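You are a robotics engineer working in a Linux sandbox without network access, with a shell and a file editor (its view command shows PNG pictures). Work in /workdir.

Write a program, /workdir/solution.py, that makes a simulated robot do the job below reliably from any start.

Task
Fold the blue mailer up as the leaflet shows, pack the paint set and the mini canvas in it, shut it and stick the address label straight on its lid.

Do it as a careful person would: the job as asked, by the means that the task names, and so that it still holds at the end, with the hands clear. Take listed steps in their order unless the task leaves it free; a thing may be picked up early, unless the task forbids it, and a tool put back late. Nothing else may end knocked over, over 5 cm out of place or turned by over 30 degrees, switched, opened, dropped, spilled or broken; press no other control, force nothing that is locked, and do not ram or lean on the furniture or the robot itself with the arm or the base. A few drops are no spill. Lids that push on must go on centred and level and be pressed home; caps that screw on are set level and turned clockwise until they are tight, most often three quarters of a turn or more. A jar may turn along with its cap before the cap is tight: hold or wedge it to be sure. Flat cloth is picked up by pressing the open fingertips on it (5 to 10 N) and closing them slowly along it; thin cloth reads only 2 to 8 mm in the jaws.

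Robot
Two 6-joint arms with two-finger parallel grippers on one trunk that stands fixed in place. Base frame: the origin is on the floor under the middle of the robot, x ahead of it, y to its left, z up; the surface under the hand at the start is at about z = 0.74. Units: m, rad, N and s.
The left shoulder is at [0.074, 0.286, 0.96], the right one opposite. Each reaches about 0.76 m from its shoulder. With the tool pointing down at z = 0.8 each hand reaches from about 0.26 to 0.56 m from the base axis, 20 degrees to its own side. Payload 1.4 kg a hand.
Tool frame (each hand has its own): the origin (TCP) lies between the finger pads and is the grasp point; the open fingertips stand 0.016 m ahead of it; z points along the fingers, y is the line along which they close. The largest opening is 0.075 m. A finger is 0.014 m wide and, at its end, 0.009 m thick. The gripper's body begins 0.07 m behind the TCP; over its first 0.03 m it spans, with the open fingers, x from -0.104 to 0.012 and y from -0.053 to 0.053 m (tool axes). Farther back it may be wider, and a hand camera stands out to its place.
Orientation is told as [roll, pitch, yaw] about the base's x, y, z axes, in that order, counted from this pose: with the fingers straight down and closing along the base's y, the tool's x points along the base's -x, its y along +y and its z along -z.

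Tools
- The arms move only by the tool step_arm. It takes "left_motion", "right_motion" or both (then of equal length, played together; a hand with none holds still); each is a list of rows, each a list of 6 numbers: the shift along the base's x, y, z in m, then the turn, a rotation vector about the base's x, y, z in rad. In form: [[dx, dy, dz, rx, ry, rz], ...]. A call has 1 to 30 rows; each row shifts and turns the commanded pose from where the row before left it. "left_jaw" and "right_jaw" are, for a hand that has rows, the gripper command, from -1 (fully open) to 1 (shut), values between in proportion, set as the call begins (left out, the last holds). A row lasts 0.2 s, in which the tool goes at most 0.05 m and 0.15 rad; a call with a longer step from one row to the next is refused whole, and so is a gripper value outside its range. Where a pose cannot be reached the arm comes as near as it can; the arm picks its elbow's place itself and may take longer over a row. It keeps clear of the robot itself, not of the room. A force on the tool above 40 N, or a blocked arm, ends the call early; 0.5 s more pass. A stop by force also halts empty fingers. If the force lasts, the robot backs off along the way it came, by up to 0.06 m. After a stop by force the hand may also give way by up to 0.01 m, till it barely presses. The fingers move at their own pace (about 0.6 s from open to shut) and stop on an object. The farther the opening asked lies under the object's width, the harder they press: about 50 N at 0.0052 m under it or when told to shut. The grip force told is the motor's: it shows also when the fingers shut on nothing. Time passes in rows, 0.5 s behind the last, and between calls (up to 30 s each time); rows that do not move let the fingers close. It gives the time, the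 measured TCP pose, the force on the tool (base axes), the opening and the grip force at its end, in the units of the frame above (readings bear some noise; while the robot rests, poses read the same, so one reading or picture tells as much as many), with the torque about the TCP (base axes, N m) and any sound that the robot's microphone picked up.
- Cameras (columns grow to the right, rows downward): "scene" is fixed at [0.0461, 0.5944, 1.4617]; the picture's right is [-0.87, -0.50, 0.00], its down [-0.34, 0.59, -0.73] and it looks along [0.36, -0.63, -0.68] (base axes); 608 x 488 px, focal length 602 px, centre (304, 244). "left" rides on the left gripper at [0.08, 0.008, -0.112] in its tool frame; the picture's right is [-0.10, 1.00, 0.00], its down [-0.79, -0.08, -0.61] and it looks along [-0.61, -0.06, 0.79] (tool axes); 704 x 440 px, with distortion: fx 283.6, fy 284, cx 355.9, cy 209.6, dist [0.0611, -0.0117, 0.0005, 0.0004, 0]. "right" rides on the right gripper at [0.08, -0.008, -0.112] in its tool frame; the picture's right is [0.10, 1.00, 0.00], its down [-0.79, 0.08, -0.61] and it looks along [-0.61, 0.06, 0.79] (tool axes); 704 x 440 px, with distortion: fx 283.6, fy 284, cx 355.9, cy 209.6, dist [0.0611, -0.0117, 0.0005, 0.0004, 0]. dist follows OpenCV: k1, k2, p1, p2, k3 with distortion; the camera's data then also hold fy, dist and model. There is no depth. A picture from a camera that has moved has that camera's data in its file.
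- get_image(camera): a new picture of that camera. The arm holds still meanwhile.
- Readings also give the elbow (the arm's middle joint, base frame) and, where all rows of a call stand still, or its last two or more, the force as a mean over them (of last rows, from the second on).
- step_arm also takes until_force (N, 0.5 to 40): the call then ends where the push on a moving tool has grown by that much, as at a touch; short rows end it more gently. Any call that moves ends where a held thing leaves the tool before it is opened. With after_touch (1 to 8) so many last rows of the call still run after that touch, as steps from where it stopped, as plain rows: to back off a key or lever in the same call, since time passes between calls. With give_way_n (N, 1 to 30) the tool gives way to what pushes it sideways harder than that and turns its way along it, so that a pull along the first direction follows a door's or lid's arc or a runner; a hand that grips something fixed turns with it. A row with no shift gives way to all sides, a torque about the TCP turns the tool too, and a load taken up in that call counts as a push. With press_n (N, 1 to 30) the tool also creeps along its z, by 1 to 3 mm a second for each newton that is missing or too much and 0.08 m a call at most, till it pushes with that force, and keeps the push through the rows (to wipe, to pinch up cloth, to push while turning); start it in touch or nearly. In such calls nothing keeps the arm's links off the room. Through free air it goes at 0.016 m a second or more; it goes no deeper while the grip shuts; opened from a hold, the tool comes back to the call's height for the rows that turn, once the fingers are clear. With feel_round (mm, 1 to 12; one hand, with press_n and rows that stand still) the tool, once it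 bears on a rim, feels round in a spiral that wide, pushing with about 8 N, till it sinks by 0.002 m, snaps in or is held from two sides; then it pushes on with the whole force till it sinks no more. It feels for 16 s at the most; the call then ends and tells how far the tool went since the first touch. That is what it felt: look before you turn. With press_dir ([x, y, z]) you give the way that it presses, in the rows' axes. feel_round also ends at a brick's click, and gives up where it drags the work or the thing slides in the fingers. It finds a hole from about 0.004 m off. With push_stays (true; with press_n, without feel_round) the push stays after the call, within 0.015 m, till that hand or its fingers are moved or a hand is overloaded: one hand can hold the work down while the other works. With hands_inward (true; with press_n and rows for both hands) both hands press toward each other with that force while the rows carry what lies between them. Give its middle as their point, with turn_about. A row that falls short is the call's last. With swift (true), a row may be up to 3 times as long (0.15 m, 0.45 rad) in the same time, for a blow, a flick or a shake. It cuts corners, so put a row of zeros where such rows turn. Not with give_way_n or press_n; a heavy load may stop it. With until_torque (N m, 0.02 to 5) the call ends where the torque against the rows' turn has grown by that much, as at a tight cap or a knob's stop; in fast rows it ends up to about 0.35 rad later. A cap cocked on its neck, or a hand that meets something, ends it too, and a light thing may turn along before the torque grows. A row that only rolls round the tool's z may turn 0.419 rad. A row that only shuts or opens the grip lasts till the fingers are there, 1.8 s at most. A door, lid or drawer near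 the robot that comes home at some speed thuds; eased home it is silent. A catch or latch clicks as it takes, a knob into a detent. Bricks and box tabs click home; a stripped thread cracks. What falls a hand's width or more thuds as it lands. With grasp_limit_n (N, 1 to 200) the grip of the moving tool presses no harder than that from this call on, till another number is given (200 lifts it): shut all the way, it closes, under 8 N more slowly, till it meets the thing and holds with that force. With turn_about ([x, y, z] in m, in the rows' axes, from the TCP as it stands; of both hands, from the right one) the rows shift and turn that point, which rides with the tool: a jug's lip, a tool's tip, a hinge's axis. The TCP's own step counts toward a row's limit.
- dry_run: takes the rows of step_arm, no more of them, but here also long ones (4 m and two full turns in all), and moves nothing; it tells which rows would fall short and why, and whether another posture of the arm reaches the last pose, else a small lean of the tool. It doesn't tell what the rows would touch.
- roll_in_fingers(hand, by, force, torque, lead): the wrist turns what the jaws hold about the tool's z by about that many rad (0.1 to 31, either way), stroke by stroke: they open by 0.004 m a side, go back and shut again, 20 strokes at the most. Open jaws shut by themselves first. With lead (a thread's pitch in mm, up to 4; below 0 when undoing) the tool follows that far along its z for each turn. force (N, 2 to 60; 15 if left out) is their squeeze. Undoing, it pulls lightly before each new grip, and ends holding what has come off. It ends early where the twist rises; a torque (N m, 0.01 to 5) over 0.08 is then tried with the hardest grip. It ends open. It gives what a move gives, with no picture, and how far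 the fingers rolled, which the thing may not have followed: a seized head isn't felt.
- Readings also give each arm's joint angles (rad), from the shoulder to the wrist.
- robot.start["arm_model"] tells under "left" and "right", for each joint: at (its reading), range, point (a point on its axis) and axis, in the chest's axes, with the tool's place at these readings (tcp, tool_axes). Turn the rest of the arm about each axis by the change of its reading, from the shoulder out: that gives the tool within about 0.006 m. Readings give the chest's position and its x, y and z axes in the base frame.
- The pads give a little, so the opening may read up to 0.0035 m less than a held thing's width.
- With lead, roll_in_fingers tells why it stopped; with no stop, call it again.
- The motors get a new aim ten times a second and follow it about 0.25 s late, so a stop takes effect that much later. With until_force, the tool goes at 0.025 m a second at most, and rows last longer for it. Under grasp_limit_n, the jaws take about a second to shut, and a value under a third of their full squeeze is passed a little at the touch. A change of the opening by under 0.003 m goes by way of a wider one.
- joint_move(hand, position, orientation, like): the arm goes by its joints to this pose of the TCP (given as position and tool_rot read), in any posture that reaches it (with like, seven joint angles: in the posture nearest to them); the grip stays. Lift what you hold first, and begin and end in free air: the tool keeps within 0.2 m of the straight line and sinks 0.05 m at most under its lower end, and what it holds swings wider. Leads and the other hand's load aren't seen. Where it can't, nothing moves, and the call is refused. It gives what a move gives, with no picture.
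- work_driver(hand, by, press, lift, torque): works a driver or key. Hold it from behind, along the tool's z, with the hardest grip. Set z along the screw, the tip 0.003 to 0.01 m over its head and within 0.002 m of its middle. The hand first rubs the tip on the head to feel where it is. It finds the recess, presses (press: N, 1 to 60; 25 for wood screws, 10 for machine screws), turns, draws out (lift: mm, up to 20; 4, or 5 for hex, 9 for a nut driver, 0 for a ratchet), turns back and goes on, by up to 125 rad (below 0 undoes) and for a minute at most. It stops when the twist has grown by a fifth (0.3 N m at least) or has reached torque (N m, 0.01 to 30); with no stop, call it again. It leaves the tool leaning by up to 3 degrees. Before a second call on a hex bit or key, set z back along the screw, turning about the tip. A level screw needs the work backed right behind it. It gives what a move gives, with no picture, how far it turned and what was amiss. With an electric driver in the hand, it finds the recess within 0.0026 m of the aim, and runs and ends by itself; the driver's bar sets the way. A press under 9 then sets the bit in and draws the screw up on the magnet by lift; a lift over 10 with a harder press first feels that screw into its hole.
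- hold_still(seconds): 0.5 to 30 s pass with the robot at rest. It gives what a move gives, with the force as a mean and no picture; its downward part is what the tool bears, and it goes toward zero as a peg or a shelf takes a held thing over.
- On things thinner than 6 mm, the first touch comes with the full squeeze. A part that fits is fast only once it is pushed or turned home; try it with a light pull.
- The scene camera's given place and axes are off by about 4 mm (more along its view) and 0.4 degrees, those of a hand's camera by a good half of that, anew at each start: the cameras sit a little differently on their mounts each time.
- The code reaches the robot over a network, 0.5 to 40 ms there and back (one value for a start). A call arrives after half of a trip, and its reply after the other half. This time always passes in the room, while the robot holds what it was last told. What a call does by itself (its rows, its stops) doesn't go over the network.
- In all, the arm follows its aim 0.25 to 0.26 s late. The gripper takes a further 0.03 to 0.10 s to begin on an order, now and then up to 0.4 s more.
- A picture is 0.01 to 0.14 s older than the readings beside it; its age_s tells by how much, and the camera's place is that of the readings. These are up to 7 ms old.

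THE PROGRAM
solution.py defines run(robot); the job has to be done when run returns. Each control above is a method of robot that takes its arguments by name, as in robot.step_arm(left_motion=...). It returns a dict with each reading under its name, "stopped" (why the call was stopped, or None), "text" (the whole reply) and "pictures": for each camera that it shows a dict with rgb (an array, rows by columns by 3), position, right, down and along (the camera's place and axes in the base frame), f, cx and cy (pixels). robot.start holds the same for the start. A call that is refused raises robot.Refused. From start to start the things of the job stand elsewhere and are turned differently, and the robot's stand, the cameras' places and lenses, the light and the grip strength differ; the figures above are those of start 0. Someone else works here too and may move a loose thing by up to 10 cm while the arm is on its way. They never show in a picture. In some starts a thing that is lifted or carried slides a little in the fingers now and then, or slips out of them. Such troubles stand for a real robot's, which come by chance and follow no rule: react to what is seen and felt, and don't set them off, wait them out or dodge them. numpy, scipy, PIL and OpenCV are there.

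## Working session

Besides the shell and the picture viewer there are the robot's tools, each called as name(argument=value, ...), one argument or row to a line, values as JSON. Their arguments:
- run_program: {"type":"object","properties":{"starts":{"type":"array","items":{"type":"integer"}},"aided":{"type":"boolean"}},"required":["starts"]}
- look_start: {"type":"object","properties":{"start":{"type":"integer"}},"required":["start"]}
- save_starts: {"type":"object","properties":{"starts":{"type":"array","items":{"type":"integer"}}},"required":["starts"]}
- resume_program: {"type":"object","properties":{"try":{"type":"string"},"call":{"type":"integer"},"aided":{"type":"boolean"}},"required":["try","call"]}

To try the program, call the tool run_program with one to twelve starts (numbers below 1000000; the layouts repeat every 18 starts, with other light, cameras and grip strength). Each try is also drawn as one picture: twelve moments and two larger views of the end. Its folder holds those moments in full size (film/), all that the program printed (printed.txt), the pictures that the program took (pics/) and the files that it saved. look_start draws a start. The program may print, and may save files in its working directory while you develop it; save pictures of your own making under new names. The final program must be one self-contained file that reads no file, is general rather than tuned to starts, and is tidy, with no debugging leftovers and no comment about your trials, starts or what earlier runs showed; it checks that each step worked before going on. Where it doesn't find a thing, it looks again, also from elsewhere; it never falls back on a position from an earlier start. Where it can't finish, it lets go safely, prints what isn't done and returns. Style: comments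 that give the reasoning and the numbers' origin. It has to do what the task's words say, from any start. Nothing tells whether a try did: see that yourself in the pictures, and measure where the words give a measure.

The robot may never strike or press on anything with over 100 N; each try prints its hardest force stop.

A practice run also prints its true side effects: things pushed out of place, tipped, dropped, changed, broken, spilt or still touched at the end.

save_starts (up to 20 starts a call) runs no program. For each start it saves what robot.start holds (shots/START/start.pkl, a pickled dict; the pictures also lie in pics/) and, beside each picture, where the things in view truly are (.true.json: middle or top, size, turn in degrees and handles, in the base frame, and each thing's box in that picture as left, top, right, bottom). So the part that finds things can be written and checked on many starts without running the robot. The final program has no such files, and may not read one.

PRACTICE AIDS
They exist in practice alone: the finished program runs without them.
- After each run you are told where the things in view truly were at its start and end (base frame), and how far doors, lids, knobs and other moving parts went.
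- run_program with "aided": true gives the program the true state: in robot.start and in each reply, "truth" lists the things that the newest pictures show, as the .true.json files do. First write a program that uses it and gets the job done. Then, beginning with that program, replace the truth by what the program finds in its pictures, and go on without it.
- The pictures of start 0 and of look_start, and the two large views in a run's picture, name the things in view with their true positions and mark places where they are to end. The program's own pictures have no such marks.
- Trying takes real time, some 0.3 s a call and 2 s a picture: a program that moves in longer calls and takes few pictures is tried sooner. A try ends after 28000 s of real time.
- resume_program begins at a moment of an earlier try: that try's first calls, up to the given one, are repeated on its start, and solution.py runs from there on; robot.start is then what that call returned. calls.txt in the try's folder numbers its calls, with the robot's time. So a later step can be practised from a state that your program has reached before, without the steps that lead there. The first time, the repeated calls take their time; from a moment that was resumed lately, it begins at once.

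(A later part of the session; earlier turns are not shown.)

```bash
cd /workdir; cat src/mailer.py src/hand.py; cat x.py e49.py
```

```text
def make_panels():
    """name: (parent, a point on the crease, the way from the crease into the panel, outline), on the flat blank (m).

    The sizes were measured on pictures of the blank. A name's second part is the side: 1 right, -1 left.
    """
    tuck = [(73.6, 203), (73.7, 235), (71, 243), (66.3, 249.3), (59.6, 253.5), (52, 255.3)]
    front = [(85, -49), (85, -108.2), (10, -108.2), (7, -101)]
    table = {"floor": (None, (0, 0), (0, 1), box_corners(-88.4, 88.4, -49, 49)),
             "front": ("floor", (0, -49), (0, -1), [(-u, v) for u, v in front] + [(0, -98)] + front[::-1]),
             "back": ("floor", (0, 49), (0, 1), box_corners(-85, 85, 49, 108.2)),
             "lid": ("back", (0, 108.2), (0, 1), box_corners(-78.5, 78.5, 108.2, 203)),
             "tuck": ("lid", (0, 203), (0, 1), tuck + [(-u, v) for u, v in tuck[::-1]])}
    ear = [(85, 52), (128, 52), (131, 55), (131, 89.8), (105.6, 104.4), (85, 105.6)]
    wing = [(77, 109.5), (90, 113.2), (103, 121.2), (116, 134.3), (128, 150), (128, 177.4), (77, 196)]
    for s in (1, -1):
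        sides = {"front ear": ("front", 85, [(u, -v) for u, v in ear[::-1]]),
                 "back ear": ("back", 85, ear),
                 "wing": ("lid", 77, wing),
                 "outer": ("floor", 88.4, box_corners(88.4, 147.3, -50.3, 50.3)),
                 "top": (("outer", s), 147.3, box_corners(147.3, 154.1, -46, 46)),
                 "inner": (("top", s), 154.1, [(154.1, -46), (212, -43), (212, 43), (154.1, 46)])}
        for name, (parent, crease, outline) in sides.items():
            table[name, s] = (parent, (s * crease, 0), (s, 0), [(s * u, v) for u, v in outline[::s]])
    return {name: (parent, np.array([*at, 500 * CARD]) / 1000, np.array([*way, 0.0]), np.array(outline) / 1000)
            for name, (parent, at, way, outline) in table.items()}


def hull_sides(outline):
    corners = outline[ConvexHull(outline).vertices]
    along = np.roll(corners, -1, 0) - corners
    normals = np.c_[along[:, 1], -along[:, 0]] / np.linalg.norm(along, axis=1)[:, None]
    return normals, dot(normals, corners)


def along_outline(outline, step):
    points = [np.linspace(a, b, int(np.linalg.norm(b - a) / step) + 1, endpoint=False)
              for a, b in zip(outline, np.roll(outline, -1, 0))]
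    return np.pad(np.vstack(points), ((0, 0), (0, 1)), constant_values=CARD / 2)


HEIGHT = 62   # mm, of the side walls
PANELS = make_panels()
SIDES = {name: hull_sides(panel[3]) for name, panel in PANELS.items()}
EDGES = {name: along_outline(panel[3], 0.025) for name, panel in PANELS.items()}


class Mailer:
    """Where the floor lies and how far each crease is folded (degrees; 0 flat, 90 as in the shut box)."""

    def __init__(self, T, angles=None):
        self.T = T
        self.angles = {name: 0.0 for name in PANELS} | (angles or {})
        self.frames = {"floor": T}

    def folded(self, angles):
        return Mailer(self.T, self.angles | angles)

    def moved(self, T):
        return Mailer(on_table(*T[:2, 3], yaw_of(T)), self.angles)

    def own(self):
        """The same in its own frame."""
        return Mailer(np.eye(4), self.angles)

    def frame(self, name):
        """The pose that takes a panel's points from the flat blank to where they are now."""
        if name not in self.frames:
            parent, at, way, _ = PANELS[name]
            self.frames[name] = self.frame(parent) @ turn_about(at, cross(way, EZ), math.radians(self.angles[name]))
        return self.frames[name]

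    def slope(self, name):
        """A panel's angle with those of the parallel creases before it."""
        parent, _, way, _ = PANELS[name]
        return self.angles[name] + (self.slope(parent) if parent != "floor" and way @ PANELS[parent][2] > 0 else 0)

    def locked(self, side):
        return self.slope(("inner", side)) > 250

    def at(self, name, u, v, w=1.5):
        """A point given in mm on the flat blank; w is 0 on the outer face and 3 on the inner."""
        return apply(self.frame(name), np.array([u, v, w]) / 1000)

    def way(self, name, u, v, w):
        return self.frame(name)[:3, :3] @ unit([u, v, w])

    def crease(self, name, along=0):
        """A frame on a panel's crease, fixed to its parent: x outward, y along the crease, z to the inner face."""
        parent, at, way, outline = PANELS[name]
        side = cross(EZ, way)
        return self.frame(parent) @ pose(at + along / 1000 * np.abs(side), np.c_[way, side, EZ])

    def gap(self, balls, skip=()):
        """The distance between some balls and the panels; a little short off their corners."""
        gaps = []
        for name in PANELS:
            if name not in skip:
                p = apply(inv(self.frame(name)), balls[..., :3])
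                normals, offsets = SIDES[name]
                beside = np.maximum((p[..., :2] @ normals.T - offsets).max(-1), 0)
                gaps.append((np.hypot(beside, p[..., 2] - CARD / 2) - CARD / 2 - balls[..., 3]).min(-1))
        return np.min(gaps, 0)

    def rims(self):
        """Points along the edges of all panels, as balls."""
        points = np.vstack([apply(self.frame(name), EDGES[name]) for name in PANELS])
        return np.c_[points, np.zeros(len(points))]

    def touching(self, name, u, v, axes, face=-1, level=False):
        """The tool pose with the shut fingers at (u, v) and just on a panel's outer (-1) or inner (1) face."""
        F = self.frame(name)
        T = with_tip(self.at(name, u, v, 1.5 + 1.5 * face), axes)
        p = apply(inv(F) @ T, FINGER_EDGES)
        outline = PANELS[name][3]
        over = ((p[:, :2] >= outline.min(0)) & (p[:, :2] <= outline.max(0))).all(1)
        depth = (CARD / 2 - face * (p[over, 2] - CARD / 2)).max()
        away = F[:3, 2] * [1, 1, not level]
        return shifted(T, face * depth * away / (away @ away))

    def grasping(self, name, u, v, flip, tilt=0):
        """The tool pose with the jaws across a panel, coming over its free edge, tilted in the panel's plane."""
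        F = self.frame(name)[:3, :3]
        return tool(self.at(name, u, v), -F @ rot(math.radians(tilt) * EZ) @ PANELS[name][2], flip * F[:, 2])

    def leaning(self, toward, lean, facing):
        """Tool axes: the fingers' flat side faces one way, then the wrist leans toward another (degrees from u)."""
        axis = rot(math.radians(toward) * EZ) @ EY
        return self.T[:3, :3] @ rot(math.radians(lean) * axis) @ rot(math.radians(facing - 180) * EZ) @ DOWN


def crease_moment(length, angle, most=0):
    """What a crease pushes back with (N m) at this angle, when it has been folded that far or to most before."""
    # Measured: the card keeps 0.565 of every degree beyond 13, and springs with 3 N m a radian and metre.
    return 3.0 * length * math.radians(angle - 0.565 * max(0, max(angle, most) - 13))


TIP = 0.0135   # from the TCP to where the fingertips touch


def tool(tip, along, across):
    """The tool pose that has its fingertips at tip, points along one direction and closes across another."""
    z = unit(along)
    y = unit(across - z * (np.asarray(across, float) @ z))
    return pose(np.asarray(tip, float) - TIP * z, np.c_[np.cross(y, z), y, z])


def tip_of(T):
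    return apply(T, [0, 0, TIP])


def with_tip(tip, axes):
    return pose(np.asarray(tip, float) - TIP * axes[:, 2], axes)


def hand_parts(opening):
    """Balls (x, y, z, radius) that cover each finger, the gripper's body, the wrist and the camera; tool axes."""
    # A finger is a triangle, flat on the tool's +x side and sloping away on the other: x, z and its thickness.
    edge = [(0.005, TIP - 0.002, 0.004), (-0.004, TIP - 0.002, 0.004), (-0.053, -0.039, 0.016),
            (-0.083, -0.048, 0.02), (-0.083, -0.06, 0.02), (0.005, -0.06, 0.02)]
    rim = np.vstack([np.linspace(a, b, n, endpoint=False)
                     for a, b, n in zip(edge, edge[1:] + edge[:1], (1, 7, 2, 1, 4, 7))])
    rim = np.vstack([rim, [(-0.01, -0.012, 0.009), (-0.012, -0.034, 0.014), (-0.028, -0.034, 0.014)]])
    fingers = [[(x, side * (opening / 2 + 0.002 + out * thick), z, 0.002) for x, z, thick in rim for out in (0, 1)]
               for side in (-1, 1)]
    body = [(*p, 0.007) for p in itertools.product(np.linspace(-0.086, 0, 5), np.linspace(-0.045, 0.045, 6),
                                                   (-0.068, -0.09))]
    wrist = [(-0.046, 0, z, 0.03) for z in (-0.115, -0.14, -0.165)]
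    stalk = [(x, 0, -0.128, 0.007) for x in np.arange(-0.01, 0.08, 0.015)]
    return [np.array(part) for part in fingers + [body, wrist, stalk + [(0.088, 0, -0.121, 0.017)]]]


def hand_shape(opening):
    return np.vstack(hand_parts(opening))


SHUT_HAND = hand_shape(0.0)
AJAR_HAND = hand_shape(0.03)
OPEN_HAND = hand_shape(0.075)


def outermost(hand, count):
    """Some of the balls, far apart: enough to keep a hand off large things."""
    picked = [len(hand) - 1]
    while len(picked) < count:
        picked.append(cdist(hand[:, :3], hand[picked, :3]).min(1).argmax())
    return picked


OUTERMOST = outermost(OPEN_HAND, 40)


def upper(hand, beyond):
    """The hand without its fingertips."""
    return hand[hand[:, 2] < TIP - beyond]


def placed(T, balls):
    """Balls carried to one pose or to many."""
    centres = balls[:, :3] @ np.swapaxes(T[..., :3, :3], -1, -2) + T[..., None, :3, 3]
    return np.concatenate([centres, np.broadcast_to(balls[:, 3:], centres.shape[:-1] + (1,))], -1)


def box_distance(points, T, half):
    """Distance of each point from a box; below 0 inside."""
    d = np.abs(apply(inv(T), points)) - half
    return np.linalg.norm(np.maximum(d, 0), axis=-1) + np.minimum(d.max(-1), 0)


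def gap_between(a, b):
    return (cdist(a[:, :3], b[:, :3]) - a[:, 3:] - b[:, 3]).min()


def trunk_distance(points):
    """From the shelf that the arms stand on and from their shoulders, less the margin that the robot keeps."""
    shelf = box_distance(points, pose([0.0, 0.0, 0.826]), np.array([0.166, 0.43, 0.034]))
    x, y, z = np.moveaxis(points, -1, 0)
    return np.minimum(shelf, np.sqrt((x - 0.06) ** 2 + (np.abs(y) - 0.3) ** 2 + (z - np.clip(z, 0.86, 1.0)) ** 2) - 0.07)


def trunk_gap(balls):
    return (trunk_distance(balls[..., :3]) - balls[..., 3]).min(-1)


# The four long edges of the shut fingers, up to 0.04 m from their tips.
FINGER_EDGES = np.array([(x, side * (0.0072 + 0.19 * d), TIP - d) for d in np.arange(0, 0.04, 0.001)
                         for x in (0.0055, -0.007 - 0.9 * max(0, d - 0.002)) for side in (-1, 1)])

def short(n):
    w=n[12:].split(); s={'left':-1,'right':1}.get(w[0])
    k=' '.join(w[1:] if s else w); k={'front wall':'front','back wall':'back','tuck flap':'tuck','lid wing':'wing','outer wall':'outer','wall top':'top','inner wall':'inner'}.get(k,k)
    return (k,s) if s else k
def debug(*a): print(*[round(v,3) if isinstance(v,float) else v for v in a])
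def peek(b,arm=None):
    r=b.rig.robot; n0=r.n
    for c in ([arm.hand] if arm else [])+['scene']:
        b.rig.look(c)
        if arm and r.truth['blue mailer']['n']==r.n: break
    for v in r.truth.values():
        if v['n']>n0: v['n']=r.n
    return r.truth['blue mailer']
def sounds(b):
    r=b.rig.robot; k=getattr(r,'heard',0) if 'heard' in r.__dict__ else 0; r.heard=len(r.log)
    return ' '.join(l for _,_,x in r.log[k:] for l in x.get('text','').splitlines() if 'sound' in l.lower() or 'click' in l.lower())
def debug_look(b,arm,*a):
    m=peek(b,arm); M=b.mailer.T
    debug('  ',*a,(tip_of(inv(M)@arm.now())*1000).round(1),(arm.force@M[:3,:3]).round(0),round(arm.opening*1000,1),round(arm.squeeze),b.rig.robot.angles(),m['centre'][:2],m['yaw'],m['tilt'] or '',b.rig.reply.get('stopped') or '',sounds(b))
def true_look(b,arm=None):
    m=peek(b,arm); r=b.rig.robot; yaw=np.radians(m['yaw']); B=b.mailer.T
    if np.cos(yaw)*B[0,0]+np.sin(yaw)*B[1,0]<0: yaw+=np.pi
    b.mailer=Mailer(b.G@on_table(*m['centre'][:2],yaw),b.mailer.angles|{short(n):t['now'] for n,t in r.truth.items() if 'now' in t and t['n']==r.n})
    debug('   look',r.angles(),m['centre'][:2],m['yaw'],m['tilt'] or '','' if m['n']==r.n else 'OLD',sounds(b))
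Bench.look=true_look
def look_round(b):
    r=b.rig.robot; n0=r.n
    for a in b.arms:
        b.park(b.other(a))
        for T in (pose([0.27,a.side*0.12,0.97],DOWN),pose([0.27,a.side*0.08,0.96],attitude(a,30,15))):
            b.travel(a,T); b.rig.look(a.hand)
    b.park(); b.rig.look('scene')
    for v in r.truth.values():
        if v['n']>n0: v['n']=r.n
    b.mailer=b.mailer.folded({short(n):t['now'] for n,t in r.truth.items() if 'now' in t and t['n']==r.n})
    print('unseen',set(PANELS)-{short(n) for n,t in r.truth.items() if 'now' in t and t['n']==r.n})
def fresh(robot):
    b=Bench(Rig(robot)); b.survey(); m=robot.truth['blue mailer']; blank=b.mailer.T
    B=on_table(*m['centre'][:2],np.radians(m['yaw'])); B=B if B[:3,0]@blank[:3,0]>0 else B@pose(axes=rot(np.pi*EZ)); b.G=blank@inv(B)
    return b
def begin(robot,around=False):
    rig,ex=restore(robot); b=Bench(rig); b.mailer=Mailer(ex['B'],ex.get('angles')); b.G=ex['G']; b.room=Room(ex['heights'].astype(float),ex['table'])
    for t,T in zip(b.things,ex['things']): t.T=T
    for t,p in zip(b.things,ex.get('packed',[0]*3)): t.packed=p
    b.note_things()
    for a in b.arms: a.read(robot.start)
    b.look()
    if around: look_round(b); print({k:round(v) for k,v in b.mailer.angles.items()})
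    return b
def keep(b,name):
    mark(b.rig,name,B=b.mailer.T,G=b.G,angles=b.mailer.angles,heights=b.room.heights.astype(np.float16),table=b.room.table,things=[t.T for t in b.things],packed=[t.packed for t in b.things]); print('  t',round(b.rig.reply['t']),'cpu',round(time.process_time()))
def creases():
    return [Crease('front',59.2,(-30,30),162),Crease('tuck',52.3,(-25,25))]+[Crease(('top',s),64.7,(-22,22)) for s in (1,-1)]+[Crease(('wing',s),51,(163.7,),159) for s in (1,-1)]
def true_find(b,thing,arm):
    peek(b,arm); r=b.rig.robot; t=[v for n,v in r.truth.items() if thing.name in n and 'centre' in v][0]
    T=b.G@on_table(*t['centre'][:2],np.radians(t['yaw'])); p=apply(inv(b.mailer.T),T[:3,3])
    if t['size'][0]<t['size'][1]: T=T@pose(axes=rot(np.pi/2*EZ))
    thing.packed=bool(abs(p[0])<0.06 and abs(p[1])<0.04); thing.T=T; b.note_things()
    debug('   find',thing.name,t['centre'],t['yaw'],t['tilt'],t['n']==r.n,'packed'*thing.packed,p*1000)
Bench.find_again=true_find
def watch(b,arm,point,prefer,dist=0.13):
    opts=[]
    for az,el,roll in itertools.product(range(0,360,20),(15,30,45,60),range(0,360,45)):
        z=rot(math.radians(az)*EZ)@rot(math.radians(el)*EY)@EX
        T=tool(point-dist*z,z,rot(math.radians(roll)*z)@cross(EZ,z)); opts.append((-(z@unit(prefer))-0.1*T[2,0],len(opts),T))
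    for _,_,T in sorted(opts):
        if arm.room(T)>0.012 and arm.kin.shape(T,OPEN_HAND)[:,2].min()>0.78 and b.clear(arm,[T],OPEN_HAND)[0]>0.03:
            try: b.travel(arm,T,0.075); return True
            except Trouble as e: print(e)
def label_note(b,arm,*a):
    r=b.rig.robot
    for c in ('left','right'): b.rig.look(c)
    t=r.truth.get('address label'); debug('  ',*a,tip_of(arm.now())*1000,arm.force.round(),round(arm.opening*1000,1),{k:v for k,v in t.items() if k not in('name','box')},[(n,v['centre'],v['yaw']) for n,v in r.truth.items() if 'feeder' in n or 'printer' in n],sounds(b),b.rig.reply.get('stopped'))
def label_note(b,arm,*a):
    r=b.rig.robot
    for c in ('left','right'): b.rig.look(c)
    t=r.truth.get('address label'); M=b.mailer.T; p=apply(inv(M)@b.G,t['centre'])*1000
    debug('  ',*a,tip_of(inv(M)@arm.now())*1000,arm.force.round(),round(arm.opening*1000,1),p.round(),round((t['yaw']-np.degrees(yaw_of(inv(b.G)@M)))%180,1),t['tilt'],t['foot_top_z'],r.n-t['n'],r.angles(),sounds(b))
def whole(b):
    while b.make_room(0.03): pass
    b.do(creases()); keep(b,'b')
    b.do([BackWall()]); keep(b,'c')
    b.do([Ear(w,s) for w in ('front','back') for s in (1,-1)]); keep(b,'d')
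    for side in (1,-1):
        b.do([OuterWall(side)]); keep(b,'e%d'%side)
        step,plan=b.arrange([RollOver(side)]); print(plan[0].hand,plan[1].how,{k:round(b.mailer.angles[k]) for k in ('front','back')}); step.run(b,*plan); keep(b,'f%d'%side)
        if not b.mailer.locked(side): return
    b.do([BendTuck()]); keep(b,'g')
    b.do([Pack(b,b.goods[0],0)]); b.do([Pack(b,b.goods[1],0.018)]); keep(b,'h')
    step,plan=b.arrange([Shut()]); print(plan[0].hand,plan[1].how,plan[3].how,{k:round(b.mailer.angles[k]) for k in (('wing',1),('wing',-1),'tuck','lid')}); step.run(b,*plan); keep(b,'i')
    if b.mailer.slope('lid')<170: return
    b.do([StickLabel(b,0),StickLabel(b,180)]); b.do([SmoothLabel()]); b.park(); keep(b,'j')
def main(robot):
    b=fresh(robot); keep(b,'a')
    whole(b)
```

```bash
cd /workdir; cat src/arm.py src/bench.py
```

```text
class Trouble(Exception):
    """A step that didn't work."""


class Arm:
    """One arm: its readings, its command, and the calibration that turns readings into true poses."""
    # Calibration: joint offsets, sag per N m of weight, shift and tilt of the shoulder, camera mount.
    SPREAD = np.r_[np.radians([2, 2, 2, 3, 2, 2]), np.radians([0.001, 0.06, 0.1, 0.25, 0.25, 0.5]),
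                   0.015, 0.008, 0.008, np.radians([0.3, 0.7]), [0.002] * 3, np.radians([0.25] * 3)]
    USUAL = np.r_[np.zeros(6), np.radians([0, 0.02, 0.03, 0.45, 0.4, 0.5]), np.zeros(11)]
    STIFFNESS = np.array([150, 250, 120, 20, 10, 12.0])   # N m a radian, from pressing on the table

    def __init__(self, start, hand):
        self.hand = hand
        self.side = 1 if hand == "left" else -1
        self.kin = Kinematics(start, hand)
        self.fix = self.USUAL.copy()
        self.command = read_pose(start, hand)
        self.read(start)
        self.mount = inv(self.reading) @ Camera(start["pictures"][hand]).T
        self.aim = self.now()
        self.load = np.zeros((0, 4))   # balls round what the hand carries, in tool axes
        self.usual_weight = self.weight(self.kin.posture(pose([0.38, 0.1 * self.side, 0.78], DOWN)))[1]

    def read(self, reply):
        self.reading = read_pose(reply, self.hand)
        self.q = np.array(reply[self.hand + "_joint angles"])[Kinematics.JOINTS]
        self.opening = reply[self.hand + "_opening"]
        self.squeeze = reply[self.hand + "_gripper_force"]
        self.force = np.array(reply.get(self.hand + "_mean force", reply[self.hand + "_ft_force"]))

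    def weight(self, q):
        """The tool's pose by the readings and the torque of the arm's own weight at each joint."""
        T, p, a = self.kin.forward(q)
        # Rough masses: their scale is absorbed by the fitted sag.
        masses = np.array([0, 1.4, 1.0, 0.45, 0.4, 0.7])
        centres = np.array([p[0], (p[1] + p[2]) / 2, (p[2] + p[3]) / 2, p[4], p[5], apply(T, [-0.04, 0, -0.09])])
        beyond = np.cumsum(masses[::-1])[::-1]
        moment = np.cumsum((masses[:, None] * centres)[::-1], 0)[::-1] - beyond[:, None] * p
        return T, 9.81 * (moment[:, 0] * a[:, 1] - moment[:, 1] * a[:, 0])

    def correction(self, q, fix=None, weight=None):
        """The true tool pose is this times the pose that is read at q."""
        fix = self.fix if fix is None else fix
        T, torque = self.weight(q) if weight is None else weight
        bent = self.kin.forward(q + fix[:6] + fix[6:12] * torque)[0]
        shoulder = self.kin.points[0]
        tilt = rot([fix[15], fix[16], 0])
        return pose(shoulder - tilt @ shoulder + fix[12:15], tilt) @ bent @ inv(T)

    def lens(self, fix=None):
        fix = self.fix if fix is None else fix
        return self.mount @ pose(fix[17:20], rot(fix[20:23]))

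    def now(self):
        return self.correction(self.q) @ self.reading

    def solve(self, target):
        """The command and the joint angles that give a true pose."""
        q = self.kin.posture(target)
        q = self.q if np.isnan(q).any() else q
        for _ in range(3):
            command = inv(self.correction(q)) @ target
            found = self.kin.posture(command)
            q = q if np.isnan(found).any() else found
        return command, found

    def loaded(self, T, force, at=None, torque=0):
        """Where to aim so that the hand stands at T while it pushes at a point (its tips) and twists so hard."""
        q = self.solve(T)[1]
        if np.isnan(q).any():
            return T
        free, J = self.kin.jacobian(q)
        wrench = np.r_[force, cross((tip_of(T) if at is None else at) - T[:3, 3], force) + torque]
        bent = self.kin.forward(q + J.T @ wrench / self.STIFFNESS)[0]
        return pose(T[:3, 3] + bent[:3, 3] - free[:3, 3], bent[:3, :3] @ free[:3, :3].T @ T[:3, :3])

    def reach(self, T):
        """How far true poses are from the joints' ends, at 0.1 m for a radian; the sag is taken as in a usual pose."""
        offset = self.fix[:6] + self.fix[6:12] * self.usual_weight
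        return 0.1 * self.kin.margin(self.kin.posture(pose(-self.fix[12:15]) @ T) - offset)

    def room(self, T, hand=SHUT_HAND):
        return np.minimum(self.reach(T), trunk_gap(self.kin.shape(T, hand)))


class Rig:
    """Both arms, moved along lists of true poses."""

    def __init__(self, robot):
        self.robot = robot
        self.arms = {h: Arm(robot.start, h) for h in HANDS}
        self.left, self.right = self.arms["left"], self.arms["right"]
        self.reply, self.clicks = robot.start, 0

    def take(self, reply):
        self.reply = reply
        self.clicks += "click" in reply["text"]
        for arm in self.arms.values():
            arm.read(reply)
        return reply

    def play(self, paths, jaws=None, again=0, **options):
        """Each path is a list of true poses, one a row.

        The jolt of jaws that close under load can pass for an overload; the rows are taken up again so many times.
        """
        count = max(len(p) for p in paths.values())
        paths = {arm: list(path) + [path[-1]] * (count - len(path)) for arm, path in paths.items()}
        commands = {arm: [] for arm in paths}
        for arm, path in paths.items():
            for target in path:
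                command, found = arm.solve(target)
                if arm.kin.margin(found) < -0.04:
                    raise Trouble(f"the {arm.hand} hand can't reach {np.round(target[:3, 3], 3)}")
                commands[arm].append(command)
        first = 0
        while first < count:
            last = min(first + 24, count)
            ahead = {arm: commands[arm][first:last] for arm in paths}
            # After a stop the first step may be a long one.
            lead = math.ceil(max(rows_between(arm.command, ahead[arm][0], 1) for arm in paths) / 1.05)
            arguments = {arm.hand + "_jaw": jaw(w) for arm, w in (jaws or {}).items()}
            for arm in paths:
                poses = [between(arm.command, ahead[arm][0], k / lead) for k in range(lead)] or [arm.command]
                poses += ahead[arm]
                arguments[arm.hand + "_motion"] = [
                    np.r_[B[:3, 3] - A[:3, 3], rotvec(B[:3, :3] @ A[:3, :3].T)].tolist() for A, B in zip(poses, poses[1:])]
            try:
                reply = self.take(self.robot.step_arm(**arguments, **options))
            except self.robot.Refused as refusal:
                raise Trouble(str(refusal)) from None
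            for arm in paths:
                arm.command, arm.aim = commands[arm][last - 1], paths[arm][last - 1]
            stop = reply["stopped"]
            if stop:
                # A stop drops the commands of both hands to somewhere near their poses.
                for arm in self.arms.values():
                    self.anchor(arm)
                if "left the tool" not in stop:
                    debug('  stop', again, stop[:75])
                    again -= 1
                    if again < 0 or max(np.linalg.norm(arm.force) for arm in paths) > 15:
                        raise Trouble(stop)
                last = first + max(0, int(re.search(r"row (\d+)", stop)[1]) - max(lead, 1))
            elif "out of reach" in reply["text"]:
                for arm in paths:
                    self.anchor(arm)
                raise Trouble(next(line for line in reply["text"].splitlines() if "out of reach" in line))
            first = last

    def move(self, goals, speed=0.2, jaws=None, **options):
        """Straight through each hand's list of poses; both hands keep in step."""
        goals = {a: g if isinstance(g, list) else [g] for a, g in goals.items()}
        paths = {arm: [] for arm in goals}
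        last = {arm: arm.aim for arm in goals}
        for k in range(max(len(g) for g in goals.values())):
            ends = {arm: g[min(k, len(g) - 1)] for arm, g in goals.items()}
            count = max(1, math.ceil(max(rows_between(last[arm], ends[arm], speed) for arm in goals)))
            for arm in goals:
                paths[arm] += [between(last[arm], ends[arm], (i + 1) / count) for i in range(count)]
            last = ends
        self.play(paths, jaws, **options)

    def grip(self, widths, **options):
        self.play({arm: [arm.aim] * 3 for arm in widths}, widths, **options)

    def wait(self, seconds):
        parts = math.ceil(seconds / 30)
        for _ in range(parts):
            self.take(self.robot.hold_still(seconds=seconds / parts))

    def anchor(self, arm):
        """Makes the command known again by sending the arm to where it is."""
        arm.command, arm.aim = arm.reading, arm.now()
        angles = Rotation.from_matrix(arm.command[:3, :3] @ DOWN).as_euler("xyz")
        with contextlib.suppress(self.robot.Refused):
            self.take(self.robot.joint_move(hand=arm.hand, position=arm.command[:3, 3].tolist(),
                                            orientation=angles.tolist(), like=np.insert(arm.q, 2, 0).tolist()))

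    def settle(self, arm):
        """In free air the hand follows its command; if it hasn't, the robot has cut the command short unannounced."""
        if np.linalg.norm(arm.reading[:3, 3] - arm.command[:3, 3]) > 0.008:
            debug('settle', (arm.reading - arm.command)[:3, 3] * 1000)
            aim = arm.aim
            self.anchor(arm)
            self.move({arm: aim}, speed=0.1)

    def look(self, name):
        """A picture with the calibrated pose of its camera."""
        camera = Camera(self.robot.get_image(camera=name)["pictures"][name])
        if name in self.arms:
            arm = self.arms[name]
            camera.arm, camera.q, camera.reading = arm, arm.q, arm.reading
            camera.T = arm.now() @ arm.lens()
        for arm in self.arms.values():
            parts = [placed(arm.now(), part) for part in hand_parts(arm.opening)]
            for part in parts[:3] if arm is camera.arm else parts + [arm.kin.shape(arm.now(), SHUT_HAND)[-6:]]:
                camera.hide(part)
        return camera


def jaw(width):
    return float(np.clip(1 - 2 * width / 0.075, -1, 1))


def rows_between(A, B, speed):
    """Rows from A to B; a row lasts 0.2 s and may hold 0.05 m and 0.15 rad."""
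    shift = np.linalg.norm(B[:3, 3] - A[:3, 3])
    turn = np.linalg.norm(rotvec(B[:3, :3] @ A[:3, :3].T))
    return max(shift / min(0.2 * speed, 0.045), turn / min(0.135, 2 * speed))


class Bench:
    """The robot with what it knows of the table and the mailer."""

    def __init__(self, rig):
        self.rig, self.arms = rig, list(rig.arms.values())
        self.room, self.mailer = Room.unseen(), Mailer(np.eye(4))
        self.things = *self.goods, self.label = loose_things()

    def survey(self):
        blank, views = calibrate(self)
        self.mailer = Mailer(blank)
        for thing in self.things:
            if thing.find(views) < 0.35:
                raise Trouble(f"the {thing.name} isn't to be seen")
        self.room = Room.mapped(views, blank, [thing.box() for thing in self.things])
        self.note_things()

    def note_things(self, without=None):
        self.room.set_things([thing.box() for thing in self.things if thing is not without and not thing.packed])

    def other(self, arm):
        return self.rig.right if arm is self.rig.left else self.rig.left

    def clear(self, arm, poses, shape):
        """The clearance of each pose from the room, the robot and the mailer."""
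        balls = arm.kin.shape(np.array(poses), shape)
        other = self.other(arm)
        beside = other.kin.shape(other.aim, hand_shape(other.opening))
        return np.min([self.room.gap(balls), self.mailer.gap(balls), [gap_between(b, beside) for b in balls]], 0)

    def travel(self, arm, target, width=None):
        """To a pose through free air: by the joints, lifted and drawn back as far as it takes."""
        kin, shape = arm.kin, np.vstack([hand_shape(max(arm.opening, width or 0)), arm.load])
        command, end = arm.solve(target)
        if kin.margin(end) < 0:
            raise Trouble(f"the {arm.hand} hand can't reach {np.round(target[:3, 3], 3)}")
        start = kin.posture(arm.command)
        start = arm.q if np.isnan(start).any() else start
        share = np.linspace(0, 1, 21)
        joints = start + share[:, None] * (end - start)
        direct = [kin.forward(q)[0] for q in joints]
        corrections = np.array([between(arm.aim @ inv(direct[0]), target @ inv(command), s) for s in share])
        bulge = np.minimum(1, 5 * np.minimum(share, 1 - share))
        best = (-np.inf, None)
        for up, back, out in DETOURS:
            bent = kin.posture(np.array([shifted(T, b * np.array([-back, arm.side * out, up]))
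                                         for b, T in zip(bulge, direct)]))
            if np.isnan(bent).any():
                continue
            bent = np.clip(bent, np.minimum(joints, kin.range[:, 0] + 0.06), np.maximum(joints, kin.range[:, 1] - 0.06))
            path = np.array([kin.forward(q)[0] for q in bent])
            gaps = self.clear(arm, corrections @ path, shape)
            spare = (gaps - np.minimum(0.02, np.interp(share, [0, 0.2, 0.8, 1], [gaps[0], 0.02, 0.02, gaps[-1]]))).min()
            if spare > best[0] + 0.002 and bent[1:-1, 2].min() > 0.5:
                best = (spare, path)
            if best[0] > -0.002:
                break
        if best[0] < -0.018:
            raise Trouble(f"the {arm.hand} hand finds no free way")
        rows = [arm.correction(kin.posture(T)) @ T for T in thinned(best[1], 0.25)[:-1]]
        self.rig.play({arm: rows + [target]}, None if width is None else {arm: width})
        self.rig.settle(arm)

    def park(self, *arms):
        for arm in arms or self.arms:
            if np.linalg.norm(arm.aim - parked(arm)) > 0.01:
                self.travel(arm, parked(arm))

    def slide(self, arm, way, stations):
        """Takes hold of the mailer and slides it through some stations."""
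        rig, start, width = self.rig, stations[0], way.how[1]
        above, grasp = way.poses
        self.park(self.other(arm))
        self.travel(arm, start @ above, width)
        rig.move({arm: start @ grasp}, speed=0.1)
        if way.presses:
            rig.move({arm: arm.loaded(start @ grasp, -8 * EZ)}, speed=0.05)
            rig.play({arm: [arm.loaded(T, -8 * EZ) for T in thinned([S @ grasp for S in stations], 0.08)]})
            self.mailer = self.mailer.moved(arm.now() @ inv(grasp))
        else:
            rig.grip({arm: 0}, grasp_limit_n=30)
            if 0.001 < arm.opening < 0.013:
                rig.play({arm: thinned([shifted(S @ grasp, 0.006 * EZ) for S in stations] + [stations[-1] @ grasp], 0.12)})
                self.mailer = self.mailer.moved(stations[-1])
            rig.grip({arm: width})
        rig.move({arm: self.mailer.T @ above}, speed=0.15)

    def arrange(self, steps):
        """Slides the mailer, if need be, to where one of some steps can be done; gives that step and its plan."""
        for attempt in range(8):
            choices = [Choice(step, self) for step in steps]
            here, step = max(((c.best(0), c.step) for c in choices), key=lambda o: o[0][0])
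            if here[0] > (GOOD if attempt == 0 else 0.009):
                return step, here[1:]
            routes = Routes(self)
            reached = np.flatnonzero(np.isfinite(routes.cost))
            # A sample of the stations will do; it is densest near by.
            odds = np.random.default_rng(attempt).random(len(reached)) * (routes.cost[reached] + 20)
            reached = reached[np.argsort(np.where(reached == routes.first, 0, odds))[:2500]]
            for choice in choices:
                choice.weigh(routes.stations[reached])
            # A station counts by the steps that it serves well, less the trouble of getting there.
            worth = lambda value: np.where(value > TIGHT, np.minimum(value / (1.5 * GOOD), 1) ** 2, 0)
            total = lambda worths: worths.max(0) + 0.25 * worths.sum(0)
            hope = total(np.array([worth(c.value) for c in choices])) - routes.cost[reached] / 300
            best = (-np.inf, None, None)
            for k in np.argsort(-hope)[:400]:
                if hope[k] < best[0] + 0.03:
                    break
                values = np.array([c.best(k)[0] for c in choices])
                score = total(worth(values)) - routes.cost[reached[k]] / 300
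                if values.max() > TIGHT and score > best[0]:
                    best = (score, reached[k], values)
            if best[1] is None:
                if self.make_room(0.25):
                    continue
                raise Trouble("there is no room to " + steps[0].name)
            if best[1] == routes.first:
                return step, here[1:]
            debug('station', routes.stations[best[1]][:2, 3], round(math.degrees(yaw_of(routes.stations[best[1]]))), best[2] * 1000, routes.cost[best[1]])
            (arm, way), stations, _ = routes.first_stroke(best[1])
            try:
                self.slide(arm, way, stations)
            except Trouble as trouble:
                debug('!!', trouble)
                self.withdraw(arm)
            self.look(arm)
        raise Trouble("the mailer can't be brought into place to " + steps[0].name)

    def do(self, steps):
        """Does some steps in the order that their places suggest, each until the mailer shows that it has worked."""
        tries = dict.fromkeys(steps, 0)
        while steps := [step for step in steps if not step.done(self.mailer, tries[step])]:
            step = max(steps, key=tries.get)
            if tries[step] >= 5:
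                raise Trouble("it didn't work to " + step.name)
            step, (arm, way, holder, hold) = self.arrange(steps)
            debug('--', step.name, arm.hand, way.how, hold and hold.how)
            tries[step] += 1
            step.failures += ((arm, way.how, self.mailer.T),)
            try:
                if holder is None:
                    self.park(self.other(arm))
                step.run(self, arm, way, holder, hold)
            except Trouble as trouble:
                debug('!!', trouble)
                self.withdraw(arm, self.other(arm))
                self.look(arm)

    def grasps_on(self, thing):
        """For each arm and tilt of the hand with which a thing can be picked up: the clearance and the grasp."""
        self.note_things(without=thing)
        found = {}
        for arm, tilt, flip in itertools.product(self.arms, (0, -12, 12, -24, 24, -36, 36), (1, -1)):
            G = thing.T @ thing.grasp(flip, tilt)
            way = Way([shifted(G, 0.075 * EZ), G], hand_shape(2 * thing.half[1] + 0.02), None)
            gap = min(way.clearance(arm, np.eye(4)[None], self.room, True)[0],
                      self.mailer.gap(placed(way.poses, upper(way.shape, 0.006))).min() + 0.004)
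            if gap > found.get((arm, tilt), (TIGHT,))[0]:
                found[arm, tilt] = (gap, G)
        self.note_things()
        return found

    def carry(self, thing, arm, flip, tilt, goal, lift):
        """Picks a thing up and sets it down at goal, coming down from lift above it."""
        rig, width = self.rig, 2 * thing.half[1]
        _, G = self.grasps_on(thing).get((arm, tilt), (0, None))
        if G is None:
            raise Trouble(f"the {thing.name} can't be got at")
        self.travel(arm, shifted(G, 0.075 * EZ), min(0.075, width + 0.024))
        before = thing.T
        self.find_again(thing, arm)
        change = inv(before) @ thing.T
        change = change @ pose(axes=rot(np.pi * (change[0, 0] < 0) * EZ))
        if np.linalg.norm(change[:3, 3]) > 0.015 or abs(yaw_of(change)) > 0.15:
            raise Trouble(f"the {thing.name} has been moved")
        G = before @ change @ inv(before) @ G
        rig.move({arm: [shifted(G, 0.04 * EZ), G]}, speed=0.1)
        rig.play({arm: [arm.aim] * 5}, {arm: 0}, grasp_limit_n=30)
        held = lambda: abs(arm.opening - width + 0.001) < 0.004
        try:
            if held():
                rig.move({arm: shifted(G, 0.075 * EZ)}, speed=0.12)
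            if held():
                arm.load = placed(inv(G) @ thing.T, np.pad(np.vstack([thing.outline, thing.outline / 2]), ((0, 0), (0, 2))))
                self.note_things(without=thing)
                G = goal @ thing.grasp(flip, tilt)
                self.travel(arm, shifted(G, lift * EZ))
            if held():
                rig.move({arm: [shifted(G, 0.015 * EZ)]}, speed=0.1)
                rig.move({arm: G}, speed=0.04)
            if not held():
                raise Trouble(f"the {thing.name} isn't in the hand")
            rig.grip({arm: width + 0.008})
            rig.move({arm: shifted(G, lift * EZ)}, speed=0.12)
            thing.T = goal
        finally:
            arm.load = arm.load[:0]
            self.find_again(thing, arm)

    def move_aside(self, thing):
        """Carries a thing that is in the way to the edge of where the hands reach."""
        thing.moved_aside = True
        for _ in range(3):
            grasps = self.grasps_on(thing)
            self.note_things(without=thing)
            places = np.array([on_table(x, y, yaw) for x, y, yaw in itertools.product(
                np.arange(0.22, 0.56, 0.02), np.arange(-0.6, 0.6, 0.02), np.radians(np.arange(0, 180, 30)))])
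            rim = np.pad(np.vstack([thing.outline * 1.3, thing.outline * [0, 1.8]]), ((0, 0), (0, 2)))
            spots = placed(places, rim)
            free = np.minimum(self.room.gap(spots, "card"), self.mailer.gap(spots) - 0.03)
            places = places[self.room.bears(spots) & (free > 0.02)]
            # The mailer is worked on midway between the shoulders.
            far = np.minimum(np.abs(places[:, 1, 3] + 0.05), 0.42) - 0.1 * np.linalg.norm(places[:, :2, 3] - thing.T[:2, 3], axis=1)
            best = (-np.inf,)
            for ((arm, tilt), (gap, _)), flip in itertools.product(grasps.items(), (1, -1)):
                G = thing.grasp(flip, tilt)
                gaps = Way([shifted(G, 0.075 * EZ), G], OPEN_HAND, None).clearance(arm, places, self.room, True)
                worth = np.where(gaps > GOOD, far + 5 * min(gap, GOOD) + np.minimum(gaps, 0.03) - 5e-4 * abs(tilt), -np.inf)
                if len(worth) and worth.max() > best[0]:
                    best = (worth.max(), arm, flip, tilt, places[worth.argmax()])
            self.note_things()
            if len(best) == 1:
                return
            debug('aside', thing.name, thing.T[:2, 3], best[1].hand, best[2:4], best[4][:2, 3])
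            try:
                self.park(self.other(best[1]))
                return self.carry(thing, *best[1:], 0.075)
            except Trouble as trouble:
                debug('!!', trouble)
                self.withdraw(best[1])

    def make_room(self, within):
        """Moves the thing aside that is nearest to the mailer, if any is within some distance."""
        gaps = {thing: self.mailer.gap(placed(thing.T, np.pad(along_outline(thing.outline, 0.01), ((0, 0), (0, 1)))))
                for thing in self.goods if not thing.moved_aside and not thing.packed}
        near = [thing for thing in sorted(gaps, key=gaps.get) if gaps[thing] < within]
        for thing in near[:1]:
            self.move_aside(thing)
        return bool(near)

    def withdraw(self, *arms):
        """Lets go and draws the hands back out the way their fingers point, as far as they can."""
        for arm in arms:
            if arm.aim[2, 3] < TABLE + 0.2:
                with contextlib.suppress(Trouble):
                    self.rig.move({arm: arm.now()}, speed=0.1)
                    if 0.001 < arm.opening < 0.03:
                        self.rig.grip({arm: 0.03})
                options = [shifted(arm.aim, length * unit(up * EZ - arm.aim[:3, 2]))
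                           for length in (0.08, 0.05, 0.02) for up in (0, 1, 10)]
                with contextlib.suppress(Trouble, StopIteration):
                    self.rig.move({arm: next(T for T in options if arm.room(T) > 0.002)}, speed=0.1)

    def press(self, arm, hold, force):
        """Holds the mailer down with shut fingertips."""
        above, T = self.mailer.T @ hold.poses
        other = self.other(arm)
        if min(gap_between(arm.kin.shape(P, SHUT_HAND), other.kin.shape(other.aim, OPEN_HAND)) for P in (above, T)) < 0.04:
            self.park(other)
        self.travel(arm, above, 0)
        self.rig.move({arm: shifted(T, -0.012 * T[:3, 2])}, speed=0.15)
        self.rig.move({arm: [shifted(T, -0.003 * EZ), arm.loaded(T, -force * EZ)]}, speed=0.06)
        arm.retreat = [T, above]

    def let_go(self, arm):
        self.rig.move({arm: arm.retreat}, speed=0.15)


# Ways round: how far up, back to the robot and out to the arm's own side; the shortest first.
DETOURS = sorted(itertools.product((0, 0.03, 0.06, 0.1, 0.15), (0, 0.04, 0.08, -0.04), (0, 0.06, 0.12)),
                 key=np.linalg.norm)


def thinned(poses, speed):
    """Rows at a steady speed along closely spaced poses."""
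    length = np.cumsum([0] + [rows_between(A, B, speed) + 1e-6 for A, B in zip(poses, poses[1:])])
    places = np.interp(np.linspace(0, length[-1], math.ceil(length[-1]) + 1)[1:], length, np.arange(len(poses)))
    return [between(poses[min(int(s), len(poses) - 2)], poses[min(int(s), len(poses) - 2) + 1],
                    s - min(int(s), len(poses) - 2)) for s in places]
```

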